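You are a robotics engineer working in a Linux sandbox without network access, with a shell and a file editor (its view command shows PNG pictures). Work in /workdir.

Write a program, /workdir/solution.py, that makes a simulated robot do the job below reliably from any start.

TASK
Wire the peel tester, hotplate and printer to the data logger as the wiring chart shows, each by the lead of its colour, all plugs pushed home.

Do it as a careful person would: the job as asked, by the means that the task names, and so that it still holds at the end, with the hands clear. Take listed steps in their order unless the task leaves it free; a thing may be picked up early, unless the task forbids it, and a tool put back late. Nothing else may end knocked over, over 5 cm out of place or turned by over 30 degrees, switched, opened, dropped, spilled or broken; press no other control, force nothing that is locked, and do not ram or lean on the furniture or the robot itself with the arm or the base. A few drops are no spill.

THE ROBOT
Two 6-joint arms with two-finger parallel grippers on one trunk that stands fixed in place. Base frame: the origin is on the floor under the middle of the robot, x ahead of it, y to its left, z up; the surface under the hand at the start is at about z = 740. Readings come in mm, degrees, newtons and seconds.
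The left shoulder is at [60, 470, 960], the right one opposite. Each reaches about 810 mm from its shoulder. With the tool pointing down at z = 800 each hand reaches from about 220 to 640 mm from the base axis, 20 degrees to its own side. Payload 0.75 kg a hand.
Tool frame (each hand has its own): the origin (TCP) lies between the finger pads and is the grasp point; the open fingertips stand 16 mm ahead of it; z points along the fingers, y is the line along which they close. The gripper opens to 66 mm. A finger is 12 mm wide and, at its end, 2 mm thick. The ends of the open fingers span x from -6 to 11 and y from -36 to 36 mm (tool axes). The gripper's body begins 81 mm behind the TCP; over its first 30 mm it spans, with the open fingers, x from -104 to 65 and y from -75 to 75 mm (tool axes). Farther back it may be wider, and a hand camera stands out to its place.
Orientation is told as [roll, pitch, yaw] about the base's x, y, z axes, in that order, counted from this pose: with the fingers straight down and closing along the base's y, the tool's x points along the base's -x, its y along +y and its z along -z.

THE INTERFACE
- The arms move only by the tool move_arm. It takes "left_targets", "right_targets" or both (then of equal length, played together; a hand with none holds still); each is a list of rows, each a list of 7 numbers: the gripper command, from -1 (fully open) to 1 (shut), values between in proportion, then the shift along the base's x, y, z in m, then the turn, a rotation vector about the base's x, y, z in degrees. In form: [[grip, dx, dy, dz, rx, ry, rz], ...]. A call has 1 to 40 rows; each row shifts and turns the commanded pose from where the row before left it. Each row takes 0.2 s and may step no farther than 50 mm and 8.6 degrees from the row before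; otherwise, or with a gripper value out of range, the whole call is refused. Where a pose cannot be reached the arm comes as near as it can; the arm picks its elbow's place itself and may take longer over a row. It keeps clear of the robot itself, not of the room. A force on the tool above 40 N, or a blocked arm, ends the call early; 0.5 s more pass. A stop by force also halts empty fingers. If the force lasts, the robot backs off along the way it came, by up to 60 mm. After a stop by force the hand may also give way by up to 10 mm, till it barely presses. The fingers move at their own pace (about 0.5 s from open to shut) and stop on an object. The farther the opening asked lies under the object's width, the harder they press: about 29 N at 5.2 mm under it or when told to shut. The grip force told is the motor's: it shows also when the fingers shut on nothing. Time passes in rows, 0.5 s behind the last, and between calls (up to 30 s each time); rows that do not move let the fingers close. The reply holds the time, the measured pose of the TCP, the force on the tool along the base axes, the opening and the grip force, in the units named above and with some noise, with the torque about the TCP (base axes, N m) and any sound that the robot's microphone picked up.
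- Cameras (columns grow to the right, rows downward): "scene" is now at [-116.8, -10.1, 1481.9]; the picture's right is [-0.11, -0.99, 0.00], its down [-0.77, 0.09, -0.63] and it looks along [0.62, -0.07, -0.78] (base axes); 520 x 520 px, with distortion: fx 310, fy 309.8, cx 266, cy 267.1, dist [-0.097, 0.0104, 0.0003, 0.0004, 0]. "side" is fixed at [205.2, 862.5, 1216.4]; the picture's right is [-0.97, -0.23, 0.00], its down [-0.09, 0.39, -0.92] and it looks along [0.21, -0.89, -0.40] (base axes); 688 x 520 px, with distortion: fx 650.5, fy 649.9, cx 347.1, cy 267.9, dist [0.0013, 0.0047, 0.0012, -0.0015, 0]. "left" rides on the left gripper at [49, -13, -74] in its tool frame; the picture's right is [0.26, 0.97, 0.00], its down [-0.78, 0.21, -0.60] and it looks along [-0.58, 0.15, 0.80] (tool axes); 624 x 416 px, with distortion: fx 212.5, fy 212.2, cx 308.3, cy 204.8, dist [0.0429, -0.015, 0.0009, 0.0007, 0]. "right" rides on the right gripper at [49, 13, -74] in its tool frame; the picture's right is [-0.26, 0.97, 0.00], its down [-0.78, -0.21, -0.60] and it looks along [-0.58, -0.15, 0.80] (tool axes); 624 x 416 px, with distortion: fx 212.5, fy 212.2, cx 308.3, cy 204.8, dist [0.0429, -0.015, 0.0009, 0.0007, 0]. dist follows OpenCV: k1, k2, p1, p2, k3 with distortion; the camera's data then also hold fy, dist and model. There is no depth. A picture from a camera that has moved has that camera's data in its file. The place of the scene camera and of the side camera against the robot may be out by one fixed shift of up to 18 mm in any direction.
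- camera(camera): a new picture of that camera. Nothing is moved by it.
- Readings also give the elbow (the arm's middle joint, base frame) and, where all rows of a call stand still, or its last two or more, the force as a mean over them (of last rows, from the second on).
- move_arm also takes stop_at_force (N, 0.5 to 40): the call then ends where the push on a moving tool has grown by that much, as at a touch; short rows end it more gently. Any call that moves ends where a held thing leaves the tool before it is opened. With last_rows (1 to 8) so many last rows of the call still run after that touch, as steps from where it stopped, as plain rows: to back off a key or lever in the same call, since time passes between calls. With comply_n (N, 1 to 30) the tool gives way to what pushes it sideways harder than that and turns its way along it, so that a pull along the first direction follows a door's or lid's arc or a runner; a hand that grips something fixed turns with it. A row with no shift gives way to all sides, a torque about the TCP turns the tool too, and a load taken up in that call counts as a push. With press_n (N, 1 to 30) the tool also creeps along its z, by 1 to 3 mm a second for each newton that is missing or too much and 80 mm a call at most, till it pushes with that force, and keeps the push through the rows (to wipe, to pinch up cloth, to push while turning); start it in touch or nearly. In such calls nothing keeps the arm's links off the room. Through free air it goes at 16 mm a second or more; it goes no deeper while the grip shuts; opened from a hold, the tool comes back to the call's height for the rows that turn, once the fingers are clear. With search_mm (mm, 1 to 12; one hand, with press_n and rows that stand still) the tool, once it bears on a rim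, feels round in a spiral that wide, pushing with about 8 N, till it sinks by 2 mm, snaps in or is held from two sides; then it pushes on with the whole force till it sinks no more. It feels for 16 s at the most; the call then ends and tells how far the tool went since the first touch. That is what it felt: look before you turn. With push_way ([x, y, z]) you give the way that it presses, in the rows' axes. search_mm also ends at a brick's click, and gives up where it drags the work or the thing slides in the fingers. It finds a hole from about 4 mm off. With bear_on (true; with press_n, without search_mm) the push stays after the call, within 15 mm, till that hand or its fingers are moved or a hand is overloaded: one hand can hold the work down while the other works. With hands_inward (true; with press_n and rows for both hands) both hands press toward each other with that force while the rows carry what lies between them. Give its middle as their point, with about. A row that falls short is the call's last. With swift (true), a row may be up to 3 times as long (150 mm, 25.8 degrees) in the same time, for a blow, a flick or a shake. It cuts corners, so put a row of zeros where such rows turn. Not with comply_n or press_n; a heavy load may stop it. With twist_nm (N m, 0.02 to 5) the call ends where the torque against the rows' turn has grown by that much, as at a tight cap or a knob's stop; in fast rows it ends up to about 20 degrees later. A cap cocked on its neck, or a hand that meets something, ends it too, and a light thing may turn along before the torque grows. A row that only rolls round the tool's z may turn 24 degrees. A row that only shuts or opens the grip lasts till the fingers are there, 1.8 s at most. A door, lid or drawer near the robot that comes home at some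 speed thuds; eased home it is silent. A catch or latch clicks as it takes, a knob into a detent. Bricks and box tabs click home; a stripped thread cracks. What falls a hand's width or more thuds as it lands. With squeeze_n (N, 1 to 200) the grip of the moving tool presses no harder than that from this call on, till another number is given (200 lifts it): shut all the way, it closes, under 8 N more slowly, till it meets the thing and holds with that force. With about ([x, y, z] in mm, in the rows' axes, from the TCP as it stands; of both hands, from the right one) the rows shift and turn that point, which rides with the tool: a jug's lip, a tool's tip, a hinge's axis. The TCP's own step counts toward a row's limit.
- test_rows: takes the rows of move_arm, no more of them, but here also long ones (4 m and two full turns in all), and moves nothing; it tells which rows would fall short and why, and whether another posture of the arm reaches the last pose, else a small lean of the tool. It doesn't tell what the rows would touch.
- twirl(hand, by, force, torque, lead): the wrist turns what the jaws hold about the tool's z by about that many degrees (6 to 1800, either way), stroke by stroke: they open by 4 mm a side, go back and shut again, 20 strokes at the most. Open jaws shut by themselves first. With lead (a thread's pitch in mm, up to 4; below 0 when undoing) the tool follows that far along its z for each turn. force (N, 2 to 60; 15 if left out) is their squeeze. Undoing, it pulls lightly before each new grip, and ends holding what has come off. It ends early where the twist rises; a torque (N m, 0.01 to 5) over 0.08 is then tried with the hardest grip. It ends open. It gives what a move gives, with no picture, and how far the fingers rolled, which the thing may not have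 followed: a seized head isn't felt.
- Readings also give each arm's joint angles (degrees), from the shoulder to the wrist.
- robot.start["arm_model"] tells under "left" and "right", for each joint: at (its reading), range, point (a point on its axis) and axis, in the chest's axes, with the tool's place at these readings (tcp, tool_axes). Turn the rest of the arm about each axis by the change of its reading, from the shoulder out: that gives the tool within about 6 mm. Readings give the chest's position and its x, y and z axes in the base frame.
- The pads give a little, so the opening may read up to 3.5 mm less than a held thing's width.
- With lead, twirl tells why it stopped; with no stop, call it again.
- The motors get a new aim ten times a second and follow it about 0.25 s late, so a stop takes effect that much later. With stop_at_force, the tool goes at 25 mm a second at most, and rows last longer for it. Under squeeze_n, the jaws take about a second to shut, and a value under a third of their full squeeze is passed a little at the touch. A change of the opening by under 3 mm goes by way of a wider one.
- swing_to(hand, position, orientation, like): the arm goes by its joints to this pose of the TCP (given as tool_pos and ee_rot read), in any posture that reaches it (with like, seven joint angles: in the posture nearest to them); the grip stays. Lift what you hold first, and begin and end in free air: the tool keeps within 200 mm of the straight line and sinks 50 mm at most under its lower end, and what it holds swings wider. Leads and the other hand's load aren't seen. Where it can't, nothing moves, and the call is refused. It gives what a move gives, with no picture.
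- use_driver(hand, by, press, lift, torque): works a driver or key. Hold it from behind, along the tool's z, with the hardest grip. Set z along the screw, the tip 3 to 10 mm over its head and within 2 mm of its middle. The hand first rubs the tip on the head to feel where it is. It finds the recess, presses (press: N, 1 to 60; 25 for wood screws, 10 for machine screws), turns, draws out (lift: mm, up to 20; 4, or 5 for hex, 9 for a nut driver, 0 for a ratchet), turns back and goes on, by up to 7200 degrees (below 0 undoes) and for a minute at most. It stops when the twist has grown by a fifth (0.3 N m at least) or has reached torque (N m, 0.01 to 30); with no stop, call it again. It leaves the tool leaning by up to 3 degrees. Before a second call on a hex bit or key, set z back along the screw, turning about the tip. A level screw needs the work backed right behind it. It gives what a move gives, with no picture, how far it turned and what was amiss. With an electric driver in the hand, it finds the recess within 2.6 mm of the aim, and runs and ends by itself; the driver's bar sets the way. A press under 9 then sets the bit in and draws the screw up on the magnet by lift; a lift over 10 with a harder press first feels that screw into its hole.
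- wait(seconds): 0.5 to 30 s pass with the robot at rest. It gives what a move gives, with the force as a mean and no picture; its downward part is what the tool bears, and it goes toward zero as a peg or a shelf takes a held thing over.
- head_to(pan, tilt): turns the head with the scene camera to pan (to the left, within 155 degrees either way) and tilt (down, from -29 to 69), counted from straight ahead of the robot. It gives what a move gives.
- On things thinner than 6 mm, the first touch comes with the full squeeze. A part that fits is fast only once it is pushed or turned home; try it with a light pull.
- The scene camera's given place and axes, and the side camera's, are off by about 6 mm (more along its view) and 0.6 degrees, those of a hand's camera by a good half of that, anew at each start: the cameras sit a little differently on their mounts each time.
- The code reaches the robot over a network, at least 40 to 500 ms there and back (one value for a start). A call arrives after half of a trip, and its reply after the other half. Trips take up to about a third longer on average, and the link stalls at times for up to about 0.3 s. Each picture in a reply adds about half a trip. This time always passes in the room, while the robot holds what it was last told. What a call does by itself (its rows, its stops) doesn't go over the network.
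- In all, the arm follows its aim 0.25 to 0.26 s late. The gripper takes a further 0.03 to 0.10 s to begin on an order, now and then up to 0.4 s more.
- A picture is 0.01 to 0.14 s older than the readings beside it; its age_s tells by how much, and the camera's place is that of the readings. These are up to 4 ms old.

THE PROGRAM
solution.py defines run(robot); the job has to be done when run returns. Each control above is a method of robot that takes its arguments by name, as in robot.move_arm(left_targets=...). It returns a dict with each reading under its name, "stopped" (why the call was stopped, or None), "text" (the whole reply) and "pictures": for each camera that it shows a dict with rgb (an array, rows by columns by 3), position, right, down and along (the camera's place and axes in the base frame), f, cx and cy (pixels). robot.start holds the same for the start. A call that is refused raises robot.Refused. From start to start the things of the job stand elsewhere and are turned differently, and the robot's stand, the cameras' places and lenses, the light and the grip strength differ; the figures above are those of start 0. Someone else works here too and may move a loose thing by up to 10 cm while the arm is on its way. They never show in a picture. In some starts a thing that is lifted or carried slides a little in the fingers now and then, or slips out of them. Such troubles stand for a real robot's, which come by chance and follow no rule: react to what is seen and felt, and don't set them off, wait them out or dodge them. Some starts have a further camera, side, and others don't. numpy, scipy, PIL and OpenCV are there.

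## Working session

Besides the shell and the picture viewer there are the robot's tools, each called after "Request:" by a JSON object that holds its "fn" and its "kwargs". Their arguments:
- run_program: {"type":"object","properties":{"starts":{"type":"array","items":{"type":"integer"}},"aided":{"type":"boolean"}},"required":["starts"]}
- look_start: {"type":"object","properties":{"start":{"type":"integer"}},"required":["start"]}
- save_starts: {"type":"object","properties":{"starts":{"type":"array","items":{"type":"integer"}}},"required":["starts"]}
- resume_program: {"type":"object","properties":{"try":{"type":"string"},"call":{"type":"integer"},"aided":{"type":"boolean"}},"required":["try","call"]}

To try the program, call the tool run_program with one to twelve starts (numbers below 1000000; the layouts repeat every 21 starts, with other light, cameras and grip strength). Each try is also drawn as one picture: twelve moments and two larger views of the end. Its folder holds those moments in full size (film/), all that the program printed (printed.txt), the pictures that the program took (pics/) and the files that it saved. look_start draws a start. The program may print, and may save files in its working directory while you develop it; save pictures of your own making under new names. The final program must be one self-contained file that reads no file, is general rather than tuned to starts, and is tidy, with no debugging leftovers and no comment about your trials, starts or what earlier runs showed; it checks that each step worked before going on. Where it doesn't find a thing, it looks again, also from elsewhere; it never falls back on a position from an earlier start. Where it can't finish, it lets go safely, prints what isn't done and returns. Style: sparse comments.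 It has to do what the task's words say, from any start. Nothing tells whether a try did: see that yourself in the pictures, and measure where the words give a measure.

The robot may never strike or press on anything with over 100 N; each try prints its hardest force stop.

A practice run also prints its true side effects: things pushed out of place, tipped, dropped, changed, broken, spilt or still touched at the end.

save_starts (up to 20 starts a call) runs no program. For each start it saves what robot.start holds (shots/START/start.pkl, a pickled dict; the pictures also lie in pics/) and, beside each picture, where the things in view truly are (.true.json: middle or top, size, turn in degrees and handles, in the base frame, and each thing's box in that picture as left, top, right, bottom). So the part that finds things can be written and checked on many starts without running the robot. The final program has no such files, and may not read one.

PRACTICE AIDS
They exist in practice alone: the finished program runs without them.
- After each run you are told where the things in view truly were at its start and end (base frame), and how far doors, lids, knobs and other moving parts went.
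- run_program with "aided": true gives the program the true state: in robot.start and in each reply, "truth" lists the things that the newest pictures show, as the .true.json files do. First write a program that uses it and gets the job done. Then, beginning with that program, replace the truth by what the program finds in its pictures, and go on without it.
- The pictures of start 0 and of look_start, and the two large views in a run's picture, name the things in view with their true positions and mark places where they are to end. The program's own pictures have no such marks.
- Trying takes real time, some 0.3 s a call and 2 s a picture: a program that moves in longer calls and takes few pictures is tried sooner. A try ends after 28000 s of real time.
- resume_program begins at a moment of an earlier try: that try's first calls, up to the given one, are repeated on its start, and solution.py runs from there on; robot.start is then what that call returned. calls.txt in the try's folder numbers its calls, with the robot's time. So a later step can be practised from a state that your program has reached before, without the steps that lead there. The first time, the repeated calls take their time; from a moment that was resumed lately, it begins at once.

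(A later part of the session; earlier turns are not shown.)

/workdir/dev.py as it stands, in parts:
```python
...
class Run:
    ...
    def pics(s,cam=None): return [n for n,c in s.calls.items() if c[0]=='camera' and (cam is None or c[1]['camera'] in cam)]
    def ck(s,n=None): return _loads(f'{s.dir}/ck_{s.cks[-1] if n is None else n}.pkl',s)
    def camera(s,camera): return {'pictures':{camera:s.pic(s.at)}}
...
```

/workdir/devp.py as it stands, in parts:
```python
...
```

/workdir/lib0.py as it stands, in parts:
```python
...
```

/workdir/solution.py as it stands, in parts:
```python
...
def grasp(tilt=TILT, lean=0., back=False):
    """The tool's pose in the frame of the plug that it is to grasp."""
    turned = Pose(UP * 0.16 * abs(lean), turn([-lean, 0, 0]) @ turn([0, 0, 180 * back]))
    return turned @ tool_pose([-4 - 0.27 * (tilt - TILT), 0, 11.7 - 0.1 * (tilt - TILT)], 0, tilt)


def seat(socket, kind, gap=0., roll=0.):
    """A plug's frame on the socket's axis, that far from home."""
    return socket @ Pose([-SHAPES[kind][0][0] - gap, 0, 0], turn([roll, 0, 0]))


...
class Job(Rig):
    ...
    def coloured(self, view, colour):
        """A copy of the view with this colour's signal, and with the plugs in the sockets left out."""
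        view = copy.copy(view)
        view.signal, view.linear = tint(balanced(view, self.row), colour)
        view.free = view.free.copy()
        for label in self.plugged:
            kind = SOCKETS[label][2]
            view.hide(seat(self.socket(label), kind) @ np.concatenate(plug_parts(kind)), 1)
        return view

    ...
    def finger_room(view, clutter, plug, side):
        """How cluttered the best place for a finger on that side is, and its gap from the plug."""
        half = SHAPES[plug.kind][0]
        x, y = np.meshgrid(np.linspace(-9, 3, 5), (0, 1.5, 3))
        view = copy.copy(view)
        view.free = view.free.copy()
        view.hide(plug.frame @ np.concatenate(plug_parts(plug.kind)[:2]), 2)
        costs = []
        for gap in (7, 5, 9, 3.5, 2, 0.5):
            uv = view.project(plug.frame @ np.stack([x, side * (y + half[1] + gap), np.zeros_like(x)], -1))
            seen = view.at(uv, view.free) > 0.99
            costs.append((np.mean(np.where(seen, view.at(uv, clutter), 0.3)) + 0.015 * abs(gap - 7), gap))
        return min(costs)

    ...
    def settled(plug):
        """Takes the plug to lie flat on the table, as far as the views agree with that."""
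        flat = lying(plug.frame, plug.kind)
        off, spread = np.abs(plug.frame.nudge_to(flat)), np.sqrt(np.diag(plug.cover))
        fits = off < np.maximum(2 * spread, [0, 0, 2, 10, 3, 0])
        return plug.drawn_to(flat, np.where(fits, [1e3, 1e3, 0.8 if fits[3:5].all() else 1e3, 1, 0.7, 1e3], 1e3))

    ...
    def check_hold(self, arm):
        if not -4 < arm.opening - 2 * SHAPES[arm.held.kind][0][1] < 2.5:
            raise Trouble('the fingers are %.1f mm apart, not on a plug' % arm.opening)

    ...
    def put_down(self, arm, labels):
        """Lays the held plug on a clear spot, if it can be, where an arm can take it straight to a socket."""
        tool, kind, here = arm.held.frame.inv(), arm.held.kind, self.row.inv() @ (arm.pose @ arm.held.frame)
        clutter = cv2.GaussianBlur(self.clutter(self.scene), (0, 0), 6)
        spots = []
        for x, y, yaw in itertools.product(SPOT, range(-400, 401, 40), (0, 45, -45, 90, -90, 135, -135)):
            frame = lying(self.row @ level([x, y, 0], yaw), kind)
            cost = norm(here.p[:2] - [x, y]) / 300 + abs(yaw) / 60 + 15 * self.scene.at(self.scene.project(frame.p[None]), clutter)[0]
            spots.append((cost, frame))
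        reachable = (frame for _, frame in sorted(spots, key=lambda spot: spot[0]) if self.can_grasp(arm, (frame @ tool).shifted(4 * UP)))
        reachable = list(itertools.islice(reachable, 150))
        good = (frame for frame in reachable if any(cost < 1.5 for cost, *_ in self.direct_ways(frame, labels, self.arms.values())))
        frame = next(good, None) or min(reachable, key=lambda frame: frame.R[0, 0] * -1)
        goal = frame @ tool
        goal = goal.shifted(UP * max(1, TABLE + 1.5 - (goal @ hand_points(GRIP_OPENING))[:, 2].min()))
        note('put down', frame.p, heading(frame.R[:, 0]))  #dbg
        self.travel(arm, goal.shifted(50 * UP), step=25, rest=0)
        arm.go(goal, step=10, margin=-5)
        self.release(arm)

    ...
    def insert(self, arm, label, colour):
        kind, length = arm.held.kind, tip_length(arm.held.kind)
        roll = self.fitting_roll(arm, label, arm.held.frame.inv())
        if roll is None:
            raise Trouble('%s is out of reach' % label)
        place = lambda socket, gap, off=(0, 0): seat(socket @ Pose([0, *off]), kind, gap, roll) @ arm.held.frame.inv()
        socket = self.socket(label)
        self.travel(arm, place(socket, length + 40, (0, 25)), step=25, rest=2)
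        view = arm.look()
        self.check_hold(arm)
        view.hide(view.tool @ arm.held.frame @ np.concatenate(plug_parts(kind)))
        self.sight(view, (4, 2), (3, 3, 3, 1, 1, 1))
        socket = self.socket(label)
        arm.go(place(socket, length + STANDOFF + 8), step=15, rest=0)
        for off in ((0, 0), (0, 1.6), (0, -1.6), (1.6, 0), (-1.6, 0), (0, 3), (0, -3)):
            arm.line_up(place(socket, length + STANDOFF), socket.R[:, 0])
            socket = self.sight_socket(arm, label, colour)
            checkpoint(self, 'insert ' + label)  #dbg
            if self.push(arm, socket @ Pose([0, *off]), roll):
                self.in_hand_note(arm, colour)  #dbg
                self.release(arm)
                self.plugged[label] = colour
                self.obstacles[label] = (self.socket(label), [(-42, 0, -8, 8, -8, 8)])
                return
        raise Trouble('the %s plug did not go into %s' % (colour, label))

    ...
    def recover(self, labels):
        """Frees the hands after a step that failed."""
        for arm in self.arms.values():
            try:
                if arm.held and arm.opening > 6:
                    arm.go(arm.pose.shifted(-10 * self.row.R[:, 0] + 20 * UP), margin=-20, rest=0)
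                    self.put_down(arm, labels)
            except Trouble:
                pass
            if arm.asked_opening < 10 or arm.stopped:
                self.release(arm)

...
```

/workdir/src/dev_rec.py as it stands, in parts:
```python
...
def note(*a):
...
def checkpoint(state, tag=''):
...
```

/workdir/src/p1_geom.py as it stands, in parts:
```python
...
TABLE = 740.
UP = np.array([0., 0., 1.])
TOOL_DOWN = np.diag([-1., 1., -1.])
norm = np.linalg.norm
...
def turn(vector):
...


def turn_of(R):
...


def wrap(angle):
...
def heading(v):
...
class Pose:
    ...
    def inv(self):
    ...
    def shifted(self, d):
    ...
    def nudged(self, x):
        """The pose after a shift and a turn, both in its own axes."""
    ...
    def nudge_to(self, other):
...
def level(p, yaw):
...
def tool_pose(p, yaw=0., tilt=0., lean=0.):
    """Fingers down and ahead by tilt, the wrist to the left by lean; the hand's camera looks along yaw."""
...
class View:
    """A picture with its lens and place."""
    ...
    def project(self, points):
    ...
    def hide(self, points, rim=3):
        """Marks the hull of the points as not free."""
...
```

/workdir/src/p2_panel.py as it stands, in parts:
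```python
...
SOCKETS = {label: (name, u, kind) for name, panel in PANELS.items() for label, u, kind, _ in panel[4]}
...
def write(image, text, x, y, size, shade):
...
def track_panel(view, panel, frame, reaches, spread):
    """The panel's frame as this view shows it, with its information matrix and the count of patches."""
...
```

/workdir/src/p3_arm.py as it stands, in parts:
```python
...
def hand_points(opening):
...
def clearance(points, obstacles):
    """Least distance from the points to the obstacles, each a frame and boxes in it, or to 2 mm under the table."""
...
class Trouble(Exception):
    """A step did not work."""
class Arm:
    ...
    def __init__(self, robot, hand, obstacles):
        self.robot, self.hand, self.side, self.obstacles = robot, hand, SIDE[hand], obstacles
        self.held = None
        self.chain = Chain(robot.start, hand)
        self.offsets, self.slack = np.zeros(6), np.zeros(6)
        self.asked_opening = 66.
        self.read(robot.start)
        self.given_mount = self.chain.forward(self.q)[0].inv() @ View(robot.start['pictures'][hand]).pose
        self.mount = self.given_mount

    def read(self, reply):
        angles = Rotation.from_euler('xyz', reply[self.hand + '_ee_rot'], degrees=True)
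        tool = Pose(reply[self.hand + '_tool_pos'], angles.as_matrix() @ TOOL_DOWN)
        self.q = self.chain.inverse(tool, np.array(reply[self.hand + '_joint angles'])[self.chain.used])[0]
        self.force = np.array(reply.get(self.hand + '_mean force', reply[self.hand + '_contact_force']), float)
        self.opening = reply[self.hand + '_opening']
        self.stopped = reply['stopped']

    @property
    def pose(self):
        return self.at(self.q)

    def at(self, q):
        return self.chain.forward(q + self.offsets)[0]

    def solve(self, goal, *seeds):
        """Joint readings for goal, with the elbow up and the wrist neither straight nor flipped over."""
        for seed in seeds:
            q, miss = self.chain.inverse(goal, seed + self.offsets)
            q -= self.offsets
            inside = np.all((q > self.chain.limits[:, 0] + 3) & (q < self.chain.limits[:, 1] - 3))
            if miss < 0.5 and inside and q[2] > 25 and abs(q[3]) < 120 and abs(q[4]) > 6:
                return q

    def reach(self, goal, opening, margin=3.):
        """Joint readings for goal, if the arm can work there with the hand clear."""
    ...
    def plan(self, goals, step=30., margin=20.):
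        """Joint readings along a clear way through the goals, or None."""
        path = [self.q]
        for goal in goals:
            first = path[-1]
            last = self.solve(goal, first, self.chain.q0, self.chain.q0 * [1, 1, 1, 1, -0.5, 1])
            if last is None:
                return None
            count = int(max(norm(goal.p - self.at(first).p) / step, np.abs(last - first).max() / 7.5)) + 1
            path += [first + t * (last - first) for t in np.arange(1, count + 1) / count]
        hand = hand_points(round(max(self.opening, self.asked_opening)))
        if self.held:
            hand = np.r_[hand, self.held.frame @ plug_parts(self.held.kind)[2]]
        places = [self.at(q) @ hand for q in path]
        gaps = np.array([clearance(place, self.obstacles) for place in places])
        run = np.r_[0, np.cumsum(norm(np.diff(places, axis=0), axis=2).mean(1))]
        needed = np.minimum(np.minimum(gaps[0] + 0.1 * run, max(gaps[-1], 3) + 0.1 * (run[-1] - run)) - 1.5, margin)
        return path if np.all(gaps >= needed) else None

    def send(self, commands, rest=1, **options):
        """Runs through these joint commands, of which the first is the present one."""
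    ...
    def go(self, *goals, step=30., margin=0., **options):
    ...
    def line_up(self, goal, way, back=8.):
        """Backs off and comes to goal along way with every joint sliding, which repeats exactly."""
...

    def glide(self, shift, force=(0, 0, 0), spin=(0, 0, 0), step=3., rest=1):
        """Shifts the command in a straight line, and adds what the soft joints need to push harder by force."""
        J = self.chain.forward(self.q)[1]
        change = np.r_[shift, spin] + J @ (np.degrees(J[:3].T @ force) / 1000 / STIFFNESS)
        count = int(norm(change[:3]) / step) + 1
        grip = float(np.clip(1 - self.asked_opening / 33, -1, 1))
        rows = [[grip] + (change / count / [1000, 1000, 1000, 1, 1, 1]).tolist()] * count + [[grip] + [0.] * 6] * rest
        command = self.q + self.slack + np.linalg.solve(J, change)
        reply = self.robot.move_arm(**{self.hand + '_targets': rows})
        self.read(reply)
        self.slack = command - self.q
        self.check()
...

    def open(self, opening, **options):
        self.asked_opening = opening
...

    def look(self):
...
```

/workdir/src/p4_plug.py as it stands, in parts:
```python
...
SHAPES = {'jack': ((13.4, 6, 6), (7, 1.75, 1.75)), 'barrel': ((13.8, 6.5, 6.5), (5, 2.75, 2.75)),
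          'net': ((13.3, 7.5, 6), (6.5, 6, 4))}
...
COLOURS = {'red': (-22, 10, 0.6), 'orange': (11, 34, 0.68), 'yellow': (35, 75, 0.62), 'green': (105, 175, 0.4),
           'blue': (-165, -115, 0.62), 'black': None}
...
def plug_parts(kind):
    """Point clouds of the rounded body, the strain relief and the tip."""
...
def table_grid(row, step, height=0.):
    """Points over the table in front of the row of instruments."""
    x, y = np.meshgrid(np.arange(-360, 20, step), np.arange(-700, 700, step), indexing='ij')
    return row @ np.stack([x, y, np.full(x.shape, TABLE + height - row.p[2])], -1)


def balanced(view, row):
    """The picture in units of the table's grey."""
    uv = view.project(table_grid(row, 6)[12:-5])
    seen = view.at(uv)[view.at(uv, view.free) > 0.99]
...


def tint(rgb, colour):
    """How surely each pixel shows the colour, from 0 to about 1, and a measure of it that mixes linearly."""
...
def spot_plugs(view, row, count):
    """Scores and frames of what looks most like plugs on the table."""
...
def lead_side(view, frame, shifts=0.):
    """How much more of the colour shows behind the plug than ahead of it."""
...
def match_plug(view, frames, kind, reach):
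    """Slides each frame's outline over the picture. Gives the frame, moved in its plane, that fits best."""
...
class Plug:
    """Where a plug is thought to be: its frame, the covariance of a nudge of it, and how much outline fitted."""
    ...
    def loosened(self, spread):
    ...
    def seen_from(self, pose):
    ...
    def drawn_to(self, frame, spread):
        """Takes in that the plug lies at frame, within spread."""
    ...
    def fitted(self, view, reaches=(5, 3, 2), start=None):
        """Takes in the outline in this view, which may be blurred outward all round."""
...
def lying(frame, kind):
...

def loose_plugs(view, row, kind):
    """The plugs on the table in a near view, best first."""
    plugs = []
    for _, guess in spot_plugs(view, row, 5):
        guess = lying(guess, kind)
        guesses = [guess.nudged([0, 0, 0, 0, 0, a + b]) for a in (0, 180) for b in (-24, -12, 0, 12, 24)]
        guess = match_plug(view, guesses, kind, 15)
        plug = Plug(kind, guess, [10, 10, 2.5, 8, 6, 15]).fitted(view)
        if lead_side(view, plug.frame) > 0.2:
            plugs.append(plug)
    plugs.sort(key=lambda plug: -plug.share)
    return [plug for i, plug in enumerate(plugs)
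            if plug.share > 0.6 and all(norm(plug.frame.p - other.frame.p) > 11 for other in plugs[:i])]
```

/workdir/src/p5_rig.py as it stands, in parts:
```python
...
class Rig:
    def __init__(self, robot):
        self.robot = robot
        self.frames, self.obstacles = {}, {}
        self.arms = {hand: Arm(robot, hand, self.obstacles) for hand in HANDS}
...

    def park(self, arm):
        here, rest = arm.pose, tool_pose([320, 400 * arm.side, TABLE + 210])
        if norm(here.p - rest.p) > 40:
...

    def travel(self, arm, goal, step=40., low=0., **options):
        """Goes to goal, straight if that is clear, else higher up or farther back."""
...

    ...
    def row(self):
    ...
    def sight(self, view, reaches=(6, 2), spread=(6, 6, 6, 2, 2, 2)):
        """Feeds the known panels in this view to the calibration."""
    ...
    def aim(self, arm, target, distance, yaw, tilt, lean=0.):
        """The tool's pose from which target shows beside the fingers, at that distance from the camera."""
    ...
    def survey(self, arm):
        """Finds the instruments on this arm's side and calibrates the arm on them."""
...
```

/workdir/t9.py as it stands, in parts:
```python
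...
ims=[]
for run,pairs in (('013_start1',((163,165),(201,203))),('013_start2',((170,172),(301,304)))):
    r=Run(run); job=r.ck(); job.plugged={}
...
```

View /workdir/v/a.png

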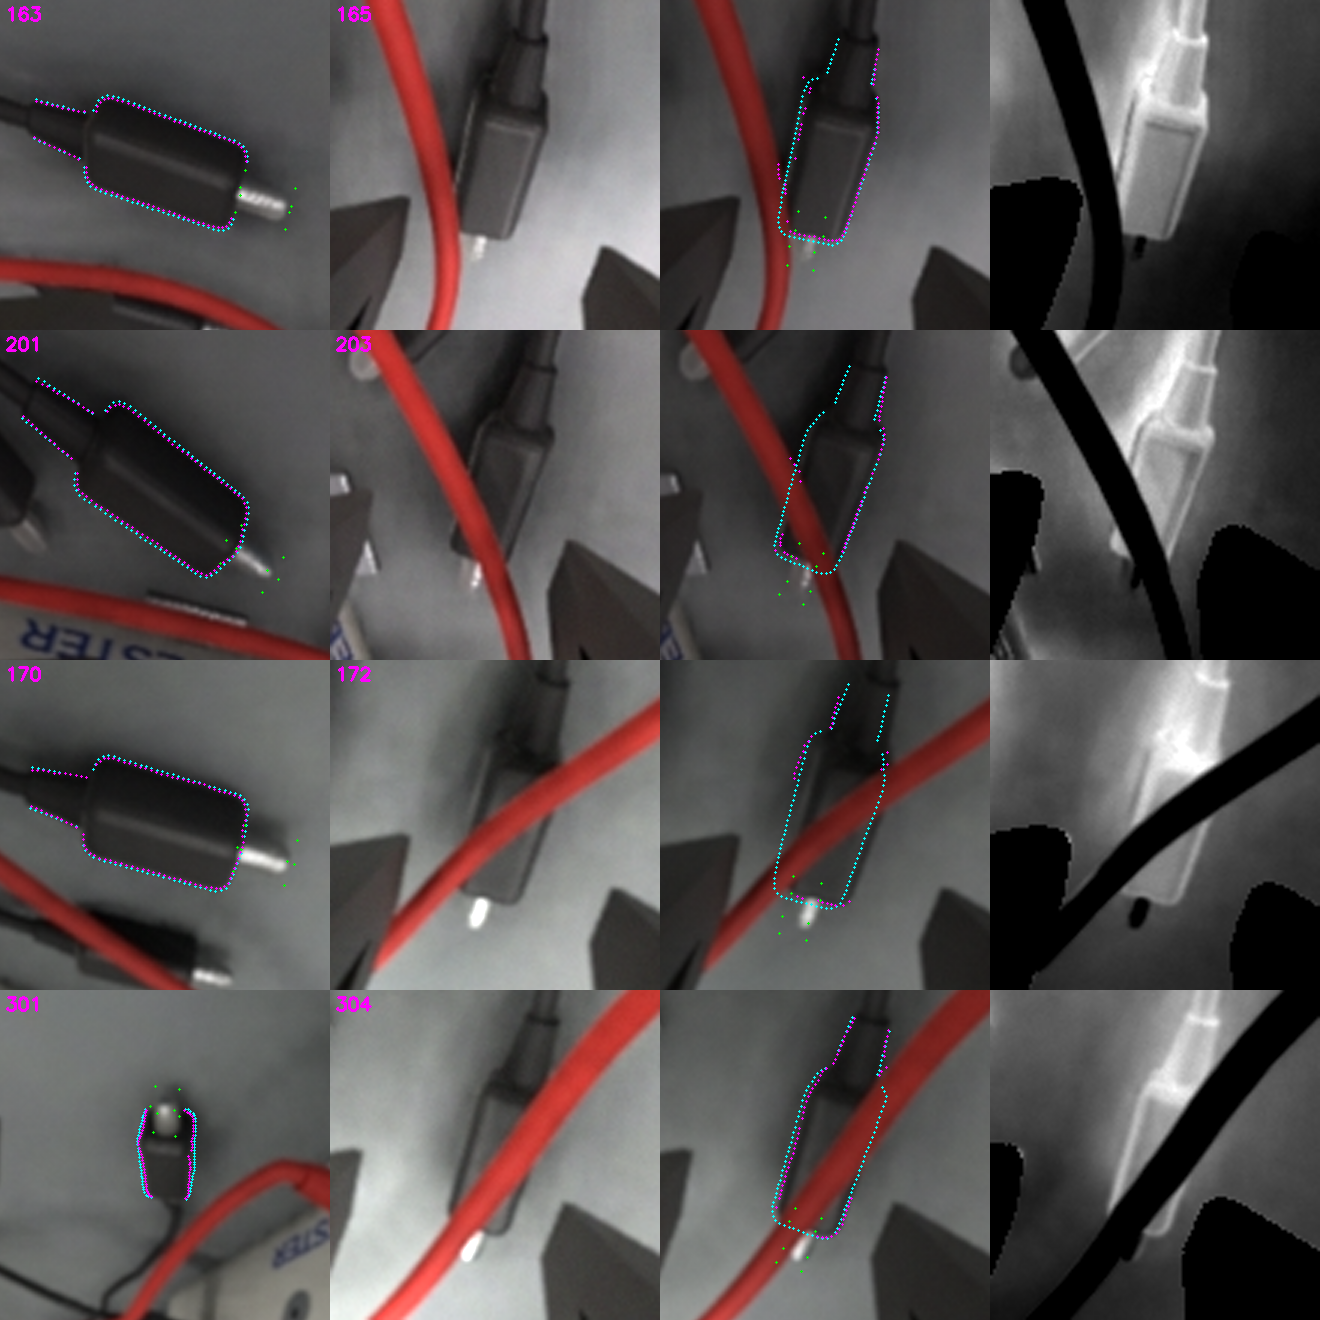

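```bash
cd /workdir && cp -r src src_v1 && python3 - <<'E'
import re
def sub(f,a,b,n=1):
    s=open(f).read(); assert s.count(a)>=1,(f,a); open(f,'w').write(s.replace(a,b) if n==0 else s.replace(a,b,n))
f='src/p3_arm.py'
sub(f,"""            q -= self.offsets
            inside""","""            q -= self.offsets
            q[5] = wrap(q[5])
            inside""")
sub(f,"""        hand = hand_points(round(max(self.opening, self.asked_opening)))
        if self.held:
            hand = np.r_[hand, self.held.frame @ plug_parts(self.held.kind)[2]]
        places = [self.at(q) @ hand for q in path]
        gaps = np.array([clearance(place, self.obstacles) for place in places])
""","""        hand = hand_points(round(self.opening if self.held else self.asked_opening))
        if self.held:
            hand = np.r_[hand, self.held.frame @ plug_parts(self.held.kind)[2]]
        places = [self.at(q) @ hand for q in path]
        gaps = np.array([clearance(place, self.obstacles) for place in places])
""")
s=open(f).read()
a=s.index("    def glide("); b=s.index("    def open(")
s=s[:a]+'''    def press(self, way, force, **options):
        """Pushes along way with that force. Tells whether a snap was heard."""
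        reply = self.send([self.q], rest=10, press_n=force, push_way=way.tolist(), **options)
        self.slack = np.zeros(6)
        note('  press', force, options, reply.get('heard'), str(self.stopped)[22:70], self.force)  #dbg
        return 'snap' in str(reply.get('heard'))

'''+s[b:]
open(f,'w').write(s)
f='src/p4_plug.py'
sub(f,"np.arange(-360, 20, step), np.arange(-700, 700, step)","np.arange(-330, 20, step), np.arange(-620, 620, step)")
sub(f,"table_grid(row, 6)[12:-5]","table_grid(row, 6)[7:-5]")
s=open(f).read()
a=s.index("def loose_plugs(")
s=s[:a]+'''def loose_plugs(view, row, kind):
    """What may be plugs on the table in a near view, best first."""
    plugs = []
    for _, guess in spot_plugs(view, row, 5):
        guess = lying(guess, kind)
        guesses = [guess.nudged([0, 0, 0, 0, 0, a + b]) for a in (0, 180) for b in (-24, -12, 0, 12, 24)]
        guess = match_plug(view, guesses, kind, 15)
        plug = Plug(kind, guess, [10, 10, 2.5, 8, 6, 15]).fitted(view)
        if lead_side(view, plug.frame) > 0.15 and filling(view, plug) > 0.5:
            plugs.append(plug)
    plugs.sort(key=lambda plug: -plug.share)
    return [plug for i, plug in enumerate(plugs) if all(norm(plug.frame.p - other.frame.p) > 11 for other in plugs[:i])]


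def lattice(*axes):
    return np.stack(np.meshgrid(*axes, indexing='ij'), -1).reshape(-1, 3).astype(float)


def filling(view, plug):
    """The share of the plug's body that shows its colour."""
    uv = view.project(plug.frame @ lattice(range(-11, 12, 2), (-3.5, 0, 3.5), (-3, 0, 3)))
    return np.mean(view.at(uv, view.signal) > 0.4)


def trace_lead(view, plug):
    """Level frames along the lead behind the plug, each pointing toward the plug."""
    frame = lying(plug.frame @ Pose([-20, 0, 0]), 'jack')
    ahead, frames = lattice(range(-20, -3, 2), (0, -6, 6), (-3,)), [frame]
    for _ in range(18):
        options = [frame.nudged([0, 0, 0, 0, 0, a]) for a in range(-20, 21, 4)]
        uv = view.project(np.array([option @ ahead for option in options]))
        signal = (np.minimum(view.at(uv, view.signal), 1) * view.at(uv, view.free)).reshape(len(options), -1, 3)
        scores = signal.mean(1) @ [1, -0.5, -0.5]
        if scores.max() < 0.15:
            break
        frame = options[scores.argmax()] @ Pose([-8, 0, 0])
        frames.append(frame)
    return frames
'''
open(f,'w').write(s)
f='src/p5_rig.py'
sub(f,"self.frames, self.obstacles = {}, {}","""self.frames = {}
        self.obstacles = {'walls': (Pose(), [(-1e3, 1e3, 690, 1e3, 0, 2e3), (-1e3, 1e3, -1e3, -690, 0, 2e3)])}""")
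sub(f,"tool_pose([320, 400 * arm.side, TABLE + 210])","tool_pose([320, 490 * arm.side, TABLE + 220])")
s=open(f).read()
a=s.index("    def travel("); b=s.index("    @property\n    def row")
s=s[:a]+'''    def route(self, arm, goal, step=40., low=0.):
        """Poses on a way to goal: straight if that is clear, else higher up or farther back."""
        here = arm.pose
        for height, back in itertools.product((low, low + 45, 120, 170, 0), (0, 40, 90)):
            ends = [Pose([p.p[0] - back, p.p[1], max(p.p[2], TABLE + height)], p.R) for p in (here, goal)]
            goals = [p for p, q in zip(ends, (here, goal)) if norm(p.p - q.p) > 1] + [goal]
            if arm.plan(goals, step) is not None:
                return goals

    def travel(self, arm, goal, step=40., low=0., **options):
        goals = self.route(arm, goal, step, low)
        if goals is None:
            raise Trouble('the %s arm has no way there' % arm.hand)
        arm.go(*goals, step=step, **options)
        if norm(arm.pose.p - goal.p) > 25:
            raise Trouble('the %s arm did not get there' % arm.hand)

'''+s[b:]
open(f,'w').write(s)
E
cat > src/p6_job.py <<'E'

# ---------------------------------------------------------------- wiring

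TILT = 15.
CARRY_HEIGHT = 75.


def grasp(tilt=TILT, lean=0., back=False):
    """The tool's pose in the frame of the plug that it is to grasp."""
    turned = Pose(UP * 0.16 * abs(lean), turn([-lean, 0, 0]) @ turn([0, 0, 180 * back]))
    return turned @ tool_pose([-4 - 0.27 * (tilt - TILT), 0, 11.7 - 0.1 * (tilt - TILT)], 0, tilt)


def seat(socket, kind, gap=0., roll=0.):
    """A plug's frame on the socket's axis, that far from home."""
    return socket @ Pose([-SHAPES[kind][0][0] - gap, 0, 0], turn([roll, 0, 0]))


def width(kind):
    return 2 * SHAPES[kind][0][1]


def above_table(pose, opening, gap):
    """The pose, raised if need be to keep the hand that far over the table."""
    return pose.shifted(UP * max(0, TABLE + gap - (pose @ hand_points(round(opening)))[:, 2].min()))


class Lead:
    def __init__(self, colour, logger_socket, device_socket):
        self.colour, self.labels = colour, (logger_socket, device_socket)
        self.kind = SOCKETS[logger_socket][2]
        self.mishaps = []

    def failures(self, plug):
        """How often a grasp has failed at this place."""
        return sum(norm(plug.frame.p - p) < 12 for p in self.mishaps)


class Job(Rig):
    def __init__(self, robot):
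        super().__init__(robot)
        self.plugged, self.fittings = {}, {}

    def empty(self, lead):
        return [label for label in lead.labels if label not in self.plugged]

    def mark(self, label, fitting):
        """Notes how the socket's plug was put in, or with None that it has none."""
        self.plugged.pop(label, None)
        self.obstacles.pop(label, None)
        if fitting:
            self.plugged[label] = fitting
            self.obstacles[label] = (self.socket(label), [(-40, 0, -8, 8, -8, 8)])

    def take(self, arm):
        """Gets the other arm out of this one's way."""
        for other in self.arms.values():
            if other is not arm:
                self.park(other)

    def nearer(self, point):
        return sorted(self.arms.values(), key=lambda arm: norm(arm.chain.points[0] - point))

    # ---- looking

    def coloured(self, view, colour):
        """A copy of the view with this colour's signal, and with the plugs in the sockets left out."""
        view = copy.copy(view)
        view.signal, view.linear = tint(balanced(view, self.row), colour)
        view.free = view.free.copy()
        for label in self.plugged:
            kind = SOCKETS[label][2]
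            view.hide(seat(self.socket(label), kind) @ np.concatenate(plug_parts(kind)), 1)
        return view

    def lead_signals(self, view):
        """For each colour, how surely each pixel shows it."""
        rgb = balanced(view, self.row)
        return np.dstack([np.clip(3 * tint(rgb, c)[0] - (2 if c == 'black' else 0.9), 0, 1) for c in COLOURS])

    def overview(self):
        for arm in self.arms.values():
            self.park(arm)
        self.scene = View(self.robot.camera(camera='scene')['pictures']['scene'], np.inf)

    def hints(self, lead, count):
        return spot_plugs(self.coloured(self.scene, lead.colour), self.row, count)

    def peek(self, frame, across):
        """A near view of this place, from beside the heading across if it can be."""
        yaws = sorted(range(-75, 76, 25), key=lambda yaw: abs(yaw) / 300 + abs(np.cos(np.radians(yaw - across))))
        for arm, yaw, tilt in itertools.product(self.nearer(frame.p), yaws, (35, 22, 48)):
            pose = self.aim(arm, frame.p, 145, yaw, tilt)
            if arm.reach(pose, 66, 10) is not None:
                self.take(arm)
                arm.asked_opening = 66.
                self.travel(arm, pose, low=65, rest=2)
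                return arm.look()

    def find_plugs(self, lead):
        """A view with loose plugs of the lead. Looks where the head sees some, from two sides, then all over."""
        self.overview()
        hints = [frame for _, frame in self.hints(lead, 4)]
        looks = [(hint, heading(hint.R[:, 0]) + angle) for angle in (0, 65) for hint in hints]
        looks += [(lying(self.row @ Pose([x, y, 0]), lead.kind), 90)
                  for k, y in enumerate(range(-480, 481, 160)) for x in (-70, -160, -250)[::(-1) ** k]]
        best = (0.35, None, [])
        for count, (frame, across) in enumerate(looks, 1):
            view = self.peek(frame, across)
            if view is None:
                continue
            plugs = loose_plugs(self.coloured(view, lead.colour), self.row, lead.kind)
            note('plugs', frame.p.round(), [(p.frame.p.round(1), turn_of(p.frame.R).round(), round(p.share, 2)) for p in plugs])  #dbg
            for plug in plugs:
                plug.share -= 0.15 * lead.failures(plug) * (plug.share < 0.85)
            top = max((plug.share for plug in plugs), default=0)
            if top > best[0]:
                best = (top, view, [plug for plug in plugs if plug.share > min(0.7, top - 0.05)])
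            if best[0] > (0.8 if count < 3 else 0.6):
                break
        return best[1:]

    # ---- choosing a grasp

    def fitting(self, arm, label, tool):
        """Cost and roll at which the arm, holding a plug by this grasp, best gets it into the socket."""
        kind, options = SOCKETS[label][2], []
        for roll in (0,) if kind == 'net' else range(0, 36, 7):
            q = arm.reach(seat(self.socket(label), kind, -2, -arm.side * roll) @ tool, 24, 1)
            if q is not None and q[2] > 48:
                options.append((roll / 15 + max(0, 70 - q[2]) / 5, -arm.side * roll))
        return min(options, default=(np.inf, None))

    def usual_fitting(self, arm, label, tilt):
        if (arm.hand, label, tilt) not in self.fittings:
            cost, roll = self.fitting(arm, label, grasp(tilt))
            self.fittings[arm.hand, label, tilt] = (cost + abs(tilt - TILT) / 7, roll)
        return self.fittings[arm.hand, label, tilt]

    @staticmethod
    def can_grasp(arm, pose):
        return all(arm.reach(*way) is not None for way in (
            (pose, 16, 1.5), (above_table(pose, 26, 1), 26, 2.5), (pose.shifted(35 * UP), 30, 4)))

    def direct_way(self, frame, labels, leans=(0, 6, 12, 18, 24)):
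        """The cheapest cost, arm, grasp and socket by which a plug lying there goes straight in."""
        ways = [(self.usual_fitting(arm, label, tilt)[0] + lean / 6 + 3 * labels.index(label), arm, tilt, sign * lean, label)
                for arm in self.arms.values() for label in labels for tilt in (TILT, 7, 23, 30)
                for lean in leans for sign in ((1, -1) if lean else (1,))]
        for cost, arm, tilt, lean, label in sorted(ways, key=lambda way: way[0]):
            if cost < 12 and self.can_grasp(arm, frame @ grasp(tilt, lean)):
                return cost, arm, grasp(tilt, lean), label

    def any_way(self, frame, tilts=(TILT, 3, 27)):
        for lean, back, tilt in itertools.product((0, 8, -8, 16, -16, 25, -25, 33, -33), (0, 1), tilts):
            for arm in self.nearer(frame.p):
                if self.can_grasp(arm, frame @ grasp(tilt, lean, back)):
                    return 12 + abs(lean) / 4, arm, grasp(tilt, lean, back), None

    def choose(self, view, plugs, lead):
        """The plug to go for, with an arm, a grasp and a socket as far as there are any."""
        clutter, ways = self.lead_signals(view).max(2), []
        for plug in plugs:
            frame = self.settled(plug).frame
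            cost, *way = self.direct_way(frame, self.empty(lead)) or self.any_way(frame) or (30, None, None, None)
            cost += 4 * sum(self.finger_room(view, clutter, plug, side)[0] for side in (1, -1))
            ways.append((cost + 6 * lead.failures(plug) - (self.row.inv() @ frame.p)[0] / 8, plug, *way))
        return min(ways, key=lambda way: way[0])[1:]

    @staticmethod
    def settled(plug):
        """Takes the plug to lie flat on the table, as far as the views agree with that."""
        flat = lying(plug.frame, plug.kind)
        off, spread = np.abs(plug.frame.nudge_to(flat)), np.sqrt(np.diag(plug.cover))
        fits = off < np.maximum(2 * spread, [0, 0, 2, 10, 3, 0])
        return plug.drawn_to(flat, np.where(fits, [1e3, 1e3, 0.8 if fits[3:5].all() else 1e3, 1, 0.7, 1e3], 1e3))

    @staticmethod
    def finger_room(view, clutter, plug, side):
        """How cluttered the best place for a finger on that side is, and its gap from the plug."""
        view = copy.copy(view)
        view.free = view.free.copy()
        view.hide(plug.frame @ np.concatenate(plug_parts(plug.kind)[:2]), 2)
        costs = []
        for gap in (7, 5, 3.5, 2, 0.5):
            place = lattice(range(-9, 4, 3), side * (width(plug.kind) / 2 + gap + np.array([0, 1.5, 3])), (0,))
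            uv = view.project(plug.frame @ place)
            seen = view.at(uv, view.free) > 0.99
            costs.append((np.mean(np.where(seen, view.at(uv, clutter), 0.3)) + 0.015 * abs(gap - 7), gap))
        return min(costs)

    def crossing(self, views, frame, plug, colour):
        """How much lead, in cubic mm, runs through the air where the fingers would come down on frame."""
        points = lying(frame, 'jack') @ lattice(range(-12, 5, 2), range(-14, 15, 2), range(8, 40, 2))
        shown, looks = np.ones((len(points), len(COLOURS))), np.zeros(len(points))
        for view in views:
            signals, uv = self.lead_signals(view), view.project(points)
            own = copy.copy(view)
            own.free = np.ones_like(view.free)
            for part in plug_parts(plug.kind):
                own.hide(plug.frame @ part, 3)
            signals[..., list(COLOURS).index(colour)] *= own.free
            seen = view.at(uv, view.free) > 0.99
            shown[seen] = np.minimum(shown, np.stack([view.at(uv, s) for s in cv2.split(signals)], -1))[seen]
            looks += seen
        return 8 * np.sum((shown.max(1) > 0.5) & (looks == len(views)))

    # ---- handling

    def hover(self, arm, pose, colour):
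        """Brings the half open hand over pose and looks."""
        self.take(arm)
        arm.asked_opening = 30.
        self.travel(arm, pose.shifted(35 * UP), low=CARRY_HEIGHT, rest=2)
        return self.coloured(arm.look(), colour)

    def come_down(self, arm, goal, narrow):
        """Lowers the fingers around what lies at goal. They narrow before the last millimetres if they lean."""
        clear = above_table(goal, arm.asked_opening, 0.5)
        arm.go(clear.shifted(11 * UP), step=12)
        for _ in range(2):
            miss = arm.line_up(clear, -UP, 11)
            if norm(miss) < 2:
                break
        note('down', miss, arm.asked_opening, (clear.p - goal.p)[2], arm.force)  #dbg
        if norm(miss) > 6:
            raise Trouble('something is in the way of the fingers')
        if norm(clear.p - goal.p) > 0.7:
            arm.open(narrow)
            arm.go(above_table(goal, narrow, 0.), margin=-5)

    def pick(self, arm, plug, tool, lead, first_view):
        """Grasps and lifts the plug, unless a lead lies across it."""
        view = self.hover(arm, self.settled(plug).frame @ tool, lead.colour)
        seen = plug.loosened([1, 1, 1, 0.3, 0.3, 0.3]).fitted(view, start=match_plug(view, [plug.frame], plug.kind, 12))
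        note('above', seen.frame.p, turn_of(lying(seen.frame, seen.kind).R.T @ seen.frame.R), seen.share, filling(view, plug))  #dbg
        if seen.share > 0.6:
            plug = seen
        elif plug.share < 0.75 or filling(view, plug) < 0.4:
            raise Trouble('no %s plug lies there now' % lead.colour)
        plug = self.settled(plug)
        crossing = self.crossing([first_view, view], plug.frame, plug, lead.colour)
        note('  crossing', crossing)  #dbg
        if crossing > 60:
            return False
        clutter = self.lead_signals(view).max(2)
        left, right = (self.finger_room(view, clutter, plug, side)[1] for side in (1, -1))
        arm.asked_opening = width(plug.kind) + left + right
        self.come_down(arm, plug.frame @ Pose([0, (left - right) / 2, 0]) @ tool,
                       width(plug.kind) + 3 + abs(left - right))
        self.close(arm, plug, lead.colour)
        arm.go(arm.pose.shifted(40 * UP), step=15, margin=-5, rest=0)
        self.check_hold(arm)
        return True

    def close(self, arm, plug, colour):
        """Shuts the fingers on the plug, which they centre and square, and measures how it sits between them."""
        held = plug.seen_from(arm.pose)
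        arm.open(0)
        ahead = held.frame.R[:, 0] * [1, 0, 1] / norm(held.frame.R[::2, 0])
        across = np.array([0, np.sign(held.frame.R[1, 1]), 0])
        centred = Pose(held.frame.p * [1, 0, 1], np.array([ahead, across, np.cross(ahead, across)]).T)
        cover = held.cover * np.outer(*[[1, 0, 1, 0, 1, 0]] * 2)
        arm.held = Plug(plug.kind, centred, cover).loosened([0.3, 1, 0.3, 1.5, 0.7, 0.7])
        self.check_hold(arm)
        seen = self.in_hand(arm, arm.look(), colour, arm.held, (4, 2, 2))
        note('hold', arm.opening, seen.frame.p, arm.held.frame.nudge_to(seen.frame), seen.share)  #dbg
        if seen.share > 0.4:
            arm.held = seen

    @staticmethod
    def check_hold(arm):
        if not -3.5 < arm.opening - width(arm.held.kind) < 2.5:
            arm.held = None
            raise Trouble('the fingers are %.1f mm apart, not on a plug' % arm.opening)

    def in_hand(self, arm, view, colour, guess, reaches):
        view = self.coloured(view, colour)
        if colour != 'black':
            view.free[:] = 1
        view.pose = arm.mount
        return guess.fitted(view, reaches)

    def release(self, arm):
        arm.held = None
        arm.open(max(arm.opening + 10, 22))
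        pose = arm.pose
        back = pose.shifted(-25 * pose.R[:, 2])
        arm.go(back, back.shifted(25 * UP), step=13, margin=-20, rest=0)

    def put_down(self, arm, frame, lead):
        """Lays the plug, which has that frame in the tool's axes, on a clear spot near its socket."""
        labels = self.empty(lead)[:1]
        wanted = self.row.inv() @ self.socket(labels[0]).p
        tied = [self.socket(label).p for label in lead.labels if label in self.plugged]
        now = heading((self.row.inv() @ arm.pose @ frame).R[:, 0])
        clutter = cv2.GaussianBlur(self.lead_signals(self.scene).max(2), (0, 0), 6)
        spots = []
        for x, y, yaw in itertools.product((-130, -165, -200), range(-400, 401, 40), range(-135, 136, 45)):
            spot = lying(self.row @ level([x, y, 0], yaw), lead.kind)
            if all(norm(spot.p - p) < 380 for p in tied) and all(norm(spot.p - p) > 30 for p in lead.mishaps):
                crowd = self.scene.at(self.scene.project(spot.p[None]), clutter)[0]
                spots.append((abs(y - wanted[1]) / 150 + abs(yaw) / 150 + abs(yaw - now) / 150 + 8 * crowd, spot))
        goals = ((spot, above_table(spot @ frame.inv(), 22, 1.5).shifted(UP)) for _, spot in sorted(spots, key=lambda s: s[0]))
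        goals = list(itertools.islice(((spot, goal) for spot, goal in goals if self.can_grasp(arm, goal)), 40))
        if not goals:
            raise Trouble('there is no room to put the plug down')
        spot, goal = next((pair for pair in goals if self.direct_way(pair[0], labels, (0,))), goals[0])
        note('put down', spot.p, heading(spot.R[:, 0]))  #dbg
        self.travel(arm, goal.shifted(50 * UP), step=25, low=CARRY_HEIGHT, rest=0)
        arm.go(goal, step=10, margin=-5)
        self.release(arm)

    def drag(self, plug, lead, view):
        """Draws out by its lead a plug that cannot be grasped where it lies, and lays it on a clear spot."""
        frames = trace_lead(self.coloured(view, lead.colour), plug)
        frames = frames[2 * max(0, lead.failures(plug) - 3):] or frames
        costs = [self.crossing([view], frame, plug, lead.colour) / 60 + k for k, frame in enumerate(frames)]
        note('drag', np.round(costs))  #dbg
        for k in np.argsort(costs):
            frame, way = frames[k], self.any_way(frames[k], (3, TILT))
            if way:
                break
        else:
            raise Trouble('the %s lead is out of reach' % lead.colour)
        arm, tool = way[1:3]
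        view = self.hover(arm, frame @ tool, lead.colour)
        sides = np.arange(-14, 15.)
        signal = view.at(view.project(frame @ lattice(range(-8, 1, 2), sides, (-2,))), view.signal)
        ridge = np.convolve(signal.reshape(-1, len(sides)).mean(0), np.ones(5) / 5, 'same') - np.abs(sides) / 50
        arm.asked_opening = 20.
        self.come_down(arm, frame @ Pose([0, sides[ridge.argmax()], 0]) @ tool, 10)
        arm.open(0)
        note('  pinch', k, sides[ridge.argmax()], arm.opening)  #dbg
        if arm.opening < 1.5:
            raise Trouble('the fingers missed the %s lead' % lead.colour)
        pose = arm.pose
        out = pose.shifted(5 * UP - 40 * frame.R[:, 0])
        if arm.plan([out], 10, 2) is None:
            out = pose.shifted(5 * UP - 30 * self.row.R[:, 0])
        arm.go(out, out.shifted(40 * UP), step=10, margin=-5, rest=0)
        self.put_down(arm, pose.inv() @ frame @ Pose([min(20 + 8 * k, 45), 0, 0]), lead)

    # ---- plugging in

    def sight_socket(self, arm, label, colour):
        """Looks past the held plug. Notes a slip in the fingers, and gives the socket's frame as seen from here."""
        view = arm.look()
        self.check_hold(arm)
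        before = arm.held
        after = self.in_hand(arm, view, colour, before.loosened([2.5, 0.2, 2, 0.3, 3, 0.2]), (14, 9, 5, 3, 2))
        ends = np.array(SHAPES[before.kind][0]) * [[1, 0, 1], [-1, 0, -1]]
        moved = np.diff([view.project(view.tool @ plug.frame @ ends)[:, 1] for plug in (before, after)], axis=0)[0]
        note('  slip?', moved, before.frame.nudge_to(after.frame)[::2], after.share)  #dbg
        if after.share > 0.5 and np.abs(moved).max() > 3:
            arm.held = after
        for part in plug_parts(arm.held.kind):
            view.hide(view.tool @ arm.held.frame @ part, 2)
        self.sight(view, (4, 2), (3, 3, 3, 1, 1, 1))
        name = SOCKETS[label][0]
        lever = self.frames[name].inv() @ self.socket(label)
        frame, _, count = track_panel(view, self.panels[name], self.frames[name], (4, 2), (1, 1, 1, 0.1, 0.1, 0.1))
        note('  socket', count, self.socket(label).nudge_to(frame @ lever)[:3])  #dbg
        return frame @ lever

    def insert(self, arm, label, lead):
        kind, length = lead.kind, 2 * SHAPES[lead.kind][1][0]
        socket, way = self.socket(label), self.socket(label).R[:, 0]
        tip = Pose([SHAPES[kind][0][0] + length, 0, 0])
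        roll = self.fitting(arm, label, arm.held.frame.inv())[1]
        if roll is None:
            raise Trouble('%s is out of reach' % label)

        def before(gap, up=0.):
            return seat(socket, kind, length + gap, roll).shifted(up * UP) @ arm.held.frame.inv()

        def tip_place():
            return (socket.inv() @ arm.pose @ arm.held.frame @ tip).p

        self.travel(arm, before(22, 28), step=25, low=CARRY_HEIGHT, rest=2)
        for radius in (4, 6, 8):
            socket = self.sight_socket(arm, label, lead.colour)
            checkpoint(self, 'insert ' + label)  #dbg
            arm.go(before(11, 14), before(11), step=10, margin=-2)
            for _ in range(2):
                if norm(arm.line_up(before(3), way)) < 2:
                    break
            start = tip_place()  #dbg
            snapped = arm.press(way, 17, search_mm=radius)
            if not snapped and tip_place()[0] > 3:
                snapped = arm.press(way, 26)
            note('  push', arm.hand, label, snapped, start, tip_place(), roll, arm.q[2], arm.opening)  #dbg
            if snapped or tip_place()[0] > length - 2:
                self.release(arm)
                return self.mark(label, (arm, roll))
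            self.check_hold(arm)
            arm.go(arm.pose.shifted(-(max(tip_place()[0], 0) + 14) * way), step=6, margin=-20)
            arm.go(before(22, 20), step=15, margin=-5, rest=2)
        raise Trouble('the %s plug did not go into %s' % (lead.colour, label))

    def recover(self, lead):
        """Frees the hands after a step that failed."""
        for arm in self.arms.values():
            try:
                if arm.held and self.empty(lead):
                    arm.go(arm.pose.shifted(-15 * self.row.R[:, 0]), step=8, margin=-20, rest=0)
                    self.put_down(arm, arm.held.frame, lead)
            except Trouble:
                pass
            try:
                if arm.asked_opening < 30 or arm.stopped:
                    self.release(arm)
            except Trouble:
                pass

    def wire(self, lead, attempts=9):
        for _ in range(attempts):
            if not self.empty(lead):
                return
            checkpoint(self, '%s %s' % (lead.colour, self.empty(lead)))  #dbg
            plug = None
            try:
                view, plugs = self.find_plugs(lead)
                if not plugs:
                    return
                plug, arm, tool, label = self.choose(view, plugs, lead)
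                note('way', arm and arm.hand, label, plug.frame.p, tool and turn_of(tool.R @ TOOL_DOWN).round())  #dbg
                if arm is None or lead.failures(plug) > 1 or not self.pick(arm, plug, tool, lead, view):
                    self.drag(plug, lead, view)
                elif label:
                    self.insert(arm, label, lead)
                else:
                    self.put_down(arm, arm.held.frame, lead)
            except Trouble as trouble:
                note('TROUBLE', str(trouble)[:110])  #dbg
                if plug:
                    lead.mishaps.append(plug.frame.p)
                self.recover(lead)

    def reseat(self, label):
        """Feels for a plug in the socket, presses it home and notes whether there is one."""
        socket, kind = self.socket(label), SOCKETS[label][2]
        used = self.plugged.get(label)
        self.mark(label, None)
        arm, tilt = min(itertools.product(used[:1] if used else self.arms.values(), (TILT, 23, 30)),
                        key=lambda way: self.usual_fitting(way[0], label, way[1])[0])
        roll = self.usual_fitting(arm, label, tilt)[1]
        goal = seat(socket, kind, 1, roll) @ grasp(tilt).shifted(-UP)
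        try:
            self.take(arm)
            arm.asked_opening = 26.
            self.travel(arm, goal.shifted(-40 * goal.R[:, 2]), low=CARRY_HEIGHT, rest=0)
            for _ in range(3):
                arm.asked_opening = 26.
                arm.go(goal, step=12, margin=-2)
                arm.open(0)
                if abs(arm.opening - width(kind)) > 3.5:
                    used = None
                    break
                start, used = arm.pose.p, (arm, roll)
                snapped = arm.press(socket.R[:, 0], 15)
                note('  reseat', label, arm.opening, goal.p - start, arm.pose.p - start)  #dbg
                if snapped or (arm.pose.p - start) @ socket.R[:, 0] < 2.5:
                    break
                self.release(arm)
            self.release(arm)
        finally:
            self.mark(label, used)

    def wire_all(self, leads):
        """Wires the leads, those nearest to the instruments first since wired ones arch over that strip."""
        self.overview()
        leads = sorted(leads, key=lambda lead: -sum((self.row.inv() @ frame.p)[0] for _, frame in self.hints(lead, 2)))
        note('order', [(lead.colour, [(round(s, 2), f.p[:2].round()) for s, f in self.hints(lead, 3)]) for lead in leads])  #dbg
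        for _ in range(4):
            for lead in leads:
                self.wire(lead)
            checkpoint(self, 'reseat')  #dbg
            for label in sorted(SOCKETS, key=lambda label: self.socket(label).p[1]):
                try:
                    self.reseat(label)
                except Trouble as trouble:
                    note('TROUBLE', label, str(trouble)[:110])  #dbg
                    self.recover(leads[0])
            note('missing', [label for label in SOCKETS if label not in self.plugged])  #dbg
            if not any(map(self.empty, leads)):
                break
E
cat > e7.py <<'E'
CHART = [('red', 'CH 2', 'LOAD'), ('black', 'OUT 1', 'MOTOR'), ('orange', 'OUT 2', 'HEATER'), ('green', 'NET', 'DATA'), ('yellow', 'CH 3', 'PROBE'), ('blue', 'CH 1', 'TRAVEL')]
def main(robot, job=None):
    if job is None:
        job = Job(robot)
        for a in job.arms.values(): job.park(a)
        for a in job.arms.values(): job.survey(a)
        for n, f in job.frames.items(): note(n, f.p, heading(f.R[:, 0]))
    job.wire_all([Lead(*c) for c in CHART])
    job.overview()
    print('missing', [l for l in SOCKETS if l not in job.plugged])
E
cat > t10.py <<'E'
exec(open('dev.py').read()); exec(open('devp.py').read())
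import time
for run,pairs in (('013_start1',(('red',43,45),('black',163,165),('black',201,203),('orange',311,313),('orange',350,None),('green',374,376),('blue',567,569))),('013_start2',(('black',170,172),('black',301,304),('orange',354,None),('green',413,None),('yellow',468,470),('yellow',526,529),('blue',1079,1081),('blue',1117,1119)))):
    r=Run(run); job=r.ck(); job.plugged={}; job.fittings={}
    for l in SOCKETS: job.obstacles.pop(l,None)
    ps=r.pics()
    for c,a,b in pairs:
        lead=Lead(c,*{x[0]:x[1:] for x in [('red','CH 2','LOAD'),('black','OUT 1','MOTOR'),('orange','OUT 2','HEATER'),('green','NET','DATA'),('yellow','CH 3','PROBE'),('blue','CH 1','TRAVEL')]}[c])
        t=time.time(); v0=r.view(a,job); v=job.coloured(v0,c); P=loose_plugs(v,job.row,lead.kind); t1=time.time()
        p,arm,tool,label=job.choose(v0,[p for p in P if p.share>.6],lead); t2=time.time()
        s=f'{c} {a} {[round(float(p.share),2) for p in P]} {p.frame.p} {arm and arm.hand} {label} {tool and turn_of(tool.R@TOOL_DOWN).round()} t {t1-t:.1f} {t2-t1:.1f}'
        p=job.settled(P[0])
        if b:
            b=ps[ps.index(a)+1]; w=job.coloured(r.view(b,job),c); s+=f' cross {job.crossing([v0,w],p.frame,p,c)} fill {filling(w,p):.2f}'
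        fr=trace_lead(v,p); print(s,'trace',[int(job.crossing([v0],f,p,c)) for f in fr[:9]])
E
python3 t10.py
```

```text
red 43 [1.0, 0.71] [488.98 398.62 745.54] left CH 2 [-12. -15.   2.] t 0.9 1.1 cross 0 fill 1.00 trace [1296, 1760, 1912, 2120, 3656, 5784, 6472, 5800, 4208]
black 163 [1.0, 0.26] [462.31 302.04 744.73] left MOTOR [  0. -15.   0.] t 1.0 1.1 cross 376 fill 1.00 trace [2264, 2528, 2080, 1280, 944, 928, 920, 864, 752]
black 201 [1.0, 0.99, 0.4, 0.34] [498.59 244.33 744.62] left MOTOR [  0. -15.   0.] t 0.9 0.3 cross 864 fill 0.70 trace [7560, 8528, 6648, 3192, 1632, 1680]
orange 311 [1.0, 1.0] [ 498.43 -366.58  746.19] right OUT 2 [ 18. -15.  -2.] t 0.9 1.3 cross 0 fill 1.00 trace [1432, 1968, 2520, 2752, 2704, 2576, 2592, 2360, 2328]
orange 350 [1.0, 0.26] [ 497.87 -366.11  746.42] right OUT 2 [ 12. -15.  -2.] t 0.8 0.3 trace [920, 2152, 3176, 2544, 1544, 1424, 1320, 1896, 3456]
green 374 [0.99, 0.99] [ 386.64 -279.29  747.51] right NET [  0. -15.   0.] t 0.9 0.5 cross 0 fill 1.00 trace [376, 152, 600, 1536, 2184, 2344, 2776, 3096, 3264]
blue 567 [0.95, 0.9] [304.9  -23.72 745.07] left TRAVEL [ 0. -7.  0.] t 0.9 2.0 cross 0 fill 0.00 trace [2312, 2768, 2936, 2512, 2152, 1720]
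black 170 [0.98, 0.39, 0.3, 0.07] [445.96 208.24 745.74] left MOTOR [ -6. -15.   1.] t 1.0 1.4 cross 536 fill 0.55 trace [5920, 5936, 5576, 5200, 4704, 4352, 4336, 4264, 4344]
black 301 [0.96] [481.68 223.42 746.45] left None [ 23.  25. 175.] t 0.9 0.6 cross 208 fill 0.44 trace [4872, 5944, 6832, 7280, 7152, 7112, 7240, 7320, 7408]
orange 354 [0.88] [ 459.13 -287.51  745.17] right OUT 2 [  6. -15.  -1.] t 0.9 1.3 trace [424, 480, 408, 800, 1584, 2056, 1416, 960, 856]
green 413 [0.82, 0.31] [ 511.51 -429.75  748.12] None None None t 0.8 1.3 trace [888, 1024, 1344, 1528, 1560, 1040, 448]
yellow 468 [1.0, 0.99] [336.02 311.82 747.29] left CH 3 [  0. -15.   0.] t 0.9 1.8 cross 0 fill 1.00 trace [4560, 4880, 4656, 4864, 5400, 5424, 5632, 5696, 5528]
yellow 526 [0.98] [280.12 109.75 747.88] right CH 3 [  6. -15.  -1.] t 0.9 0.3 cross 104 fill 1.00 trace [1448, 2800, 3704, 2632, 1072, 472]
blue 1079 [1.0, 0.99] [390.07 229.17 745.34] left CH 1 [  0. -15.   0.] t 0.7 1.2 cross 0 fill 0.03 trace [72, 344, 488, 608, 528, 712, 728, 784, 552]
blue 1117 [0.99] [394.66 232.33 745.95] left CH 1 [  6. -15.  -1.] t 0.9 0.2 cross 0 fill 1.00 trace [1448, 1664, 2584, 3776, 3800, 3688, 3208, 3128, 3112]
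```

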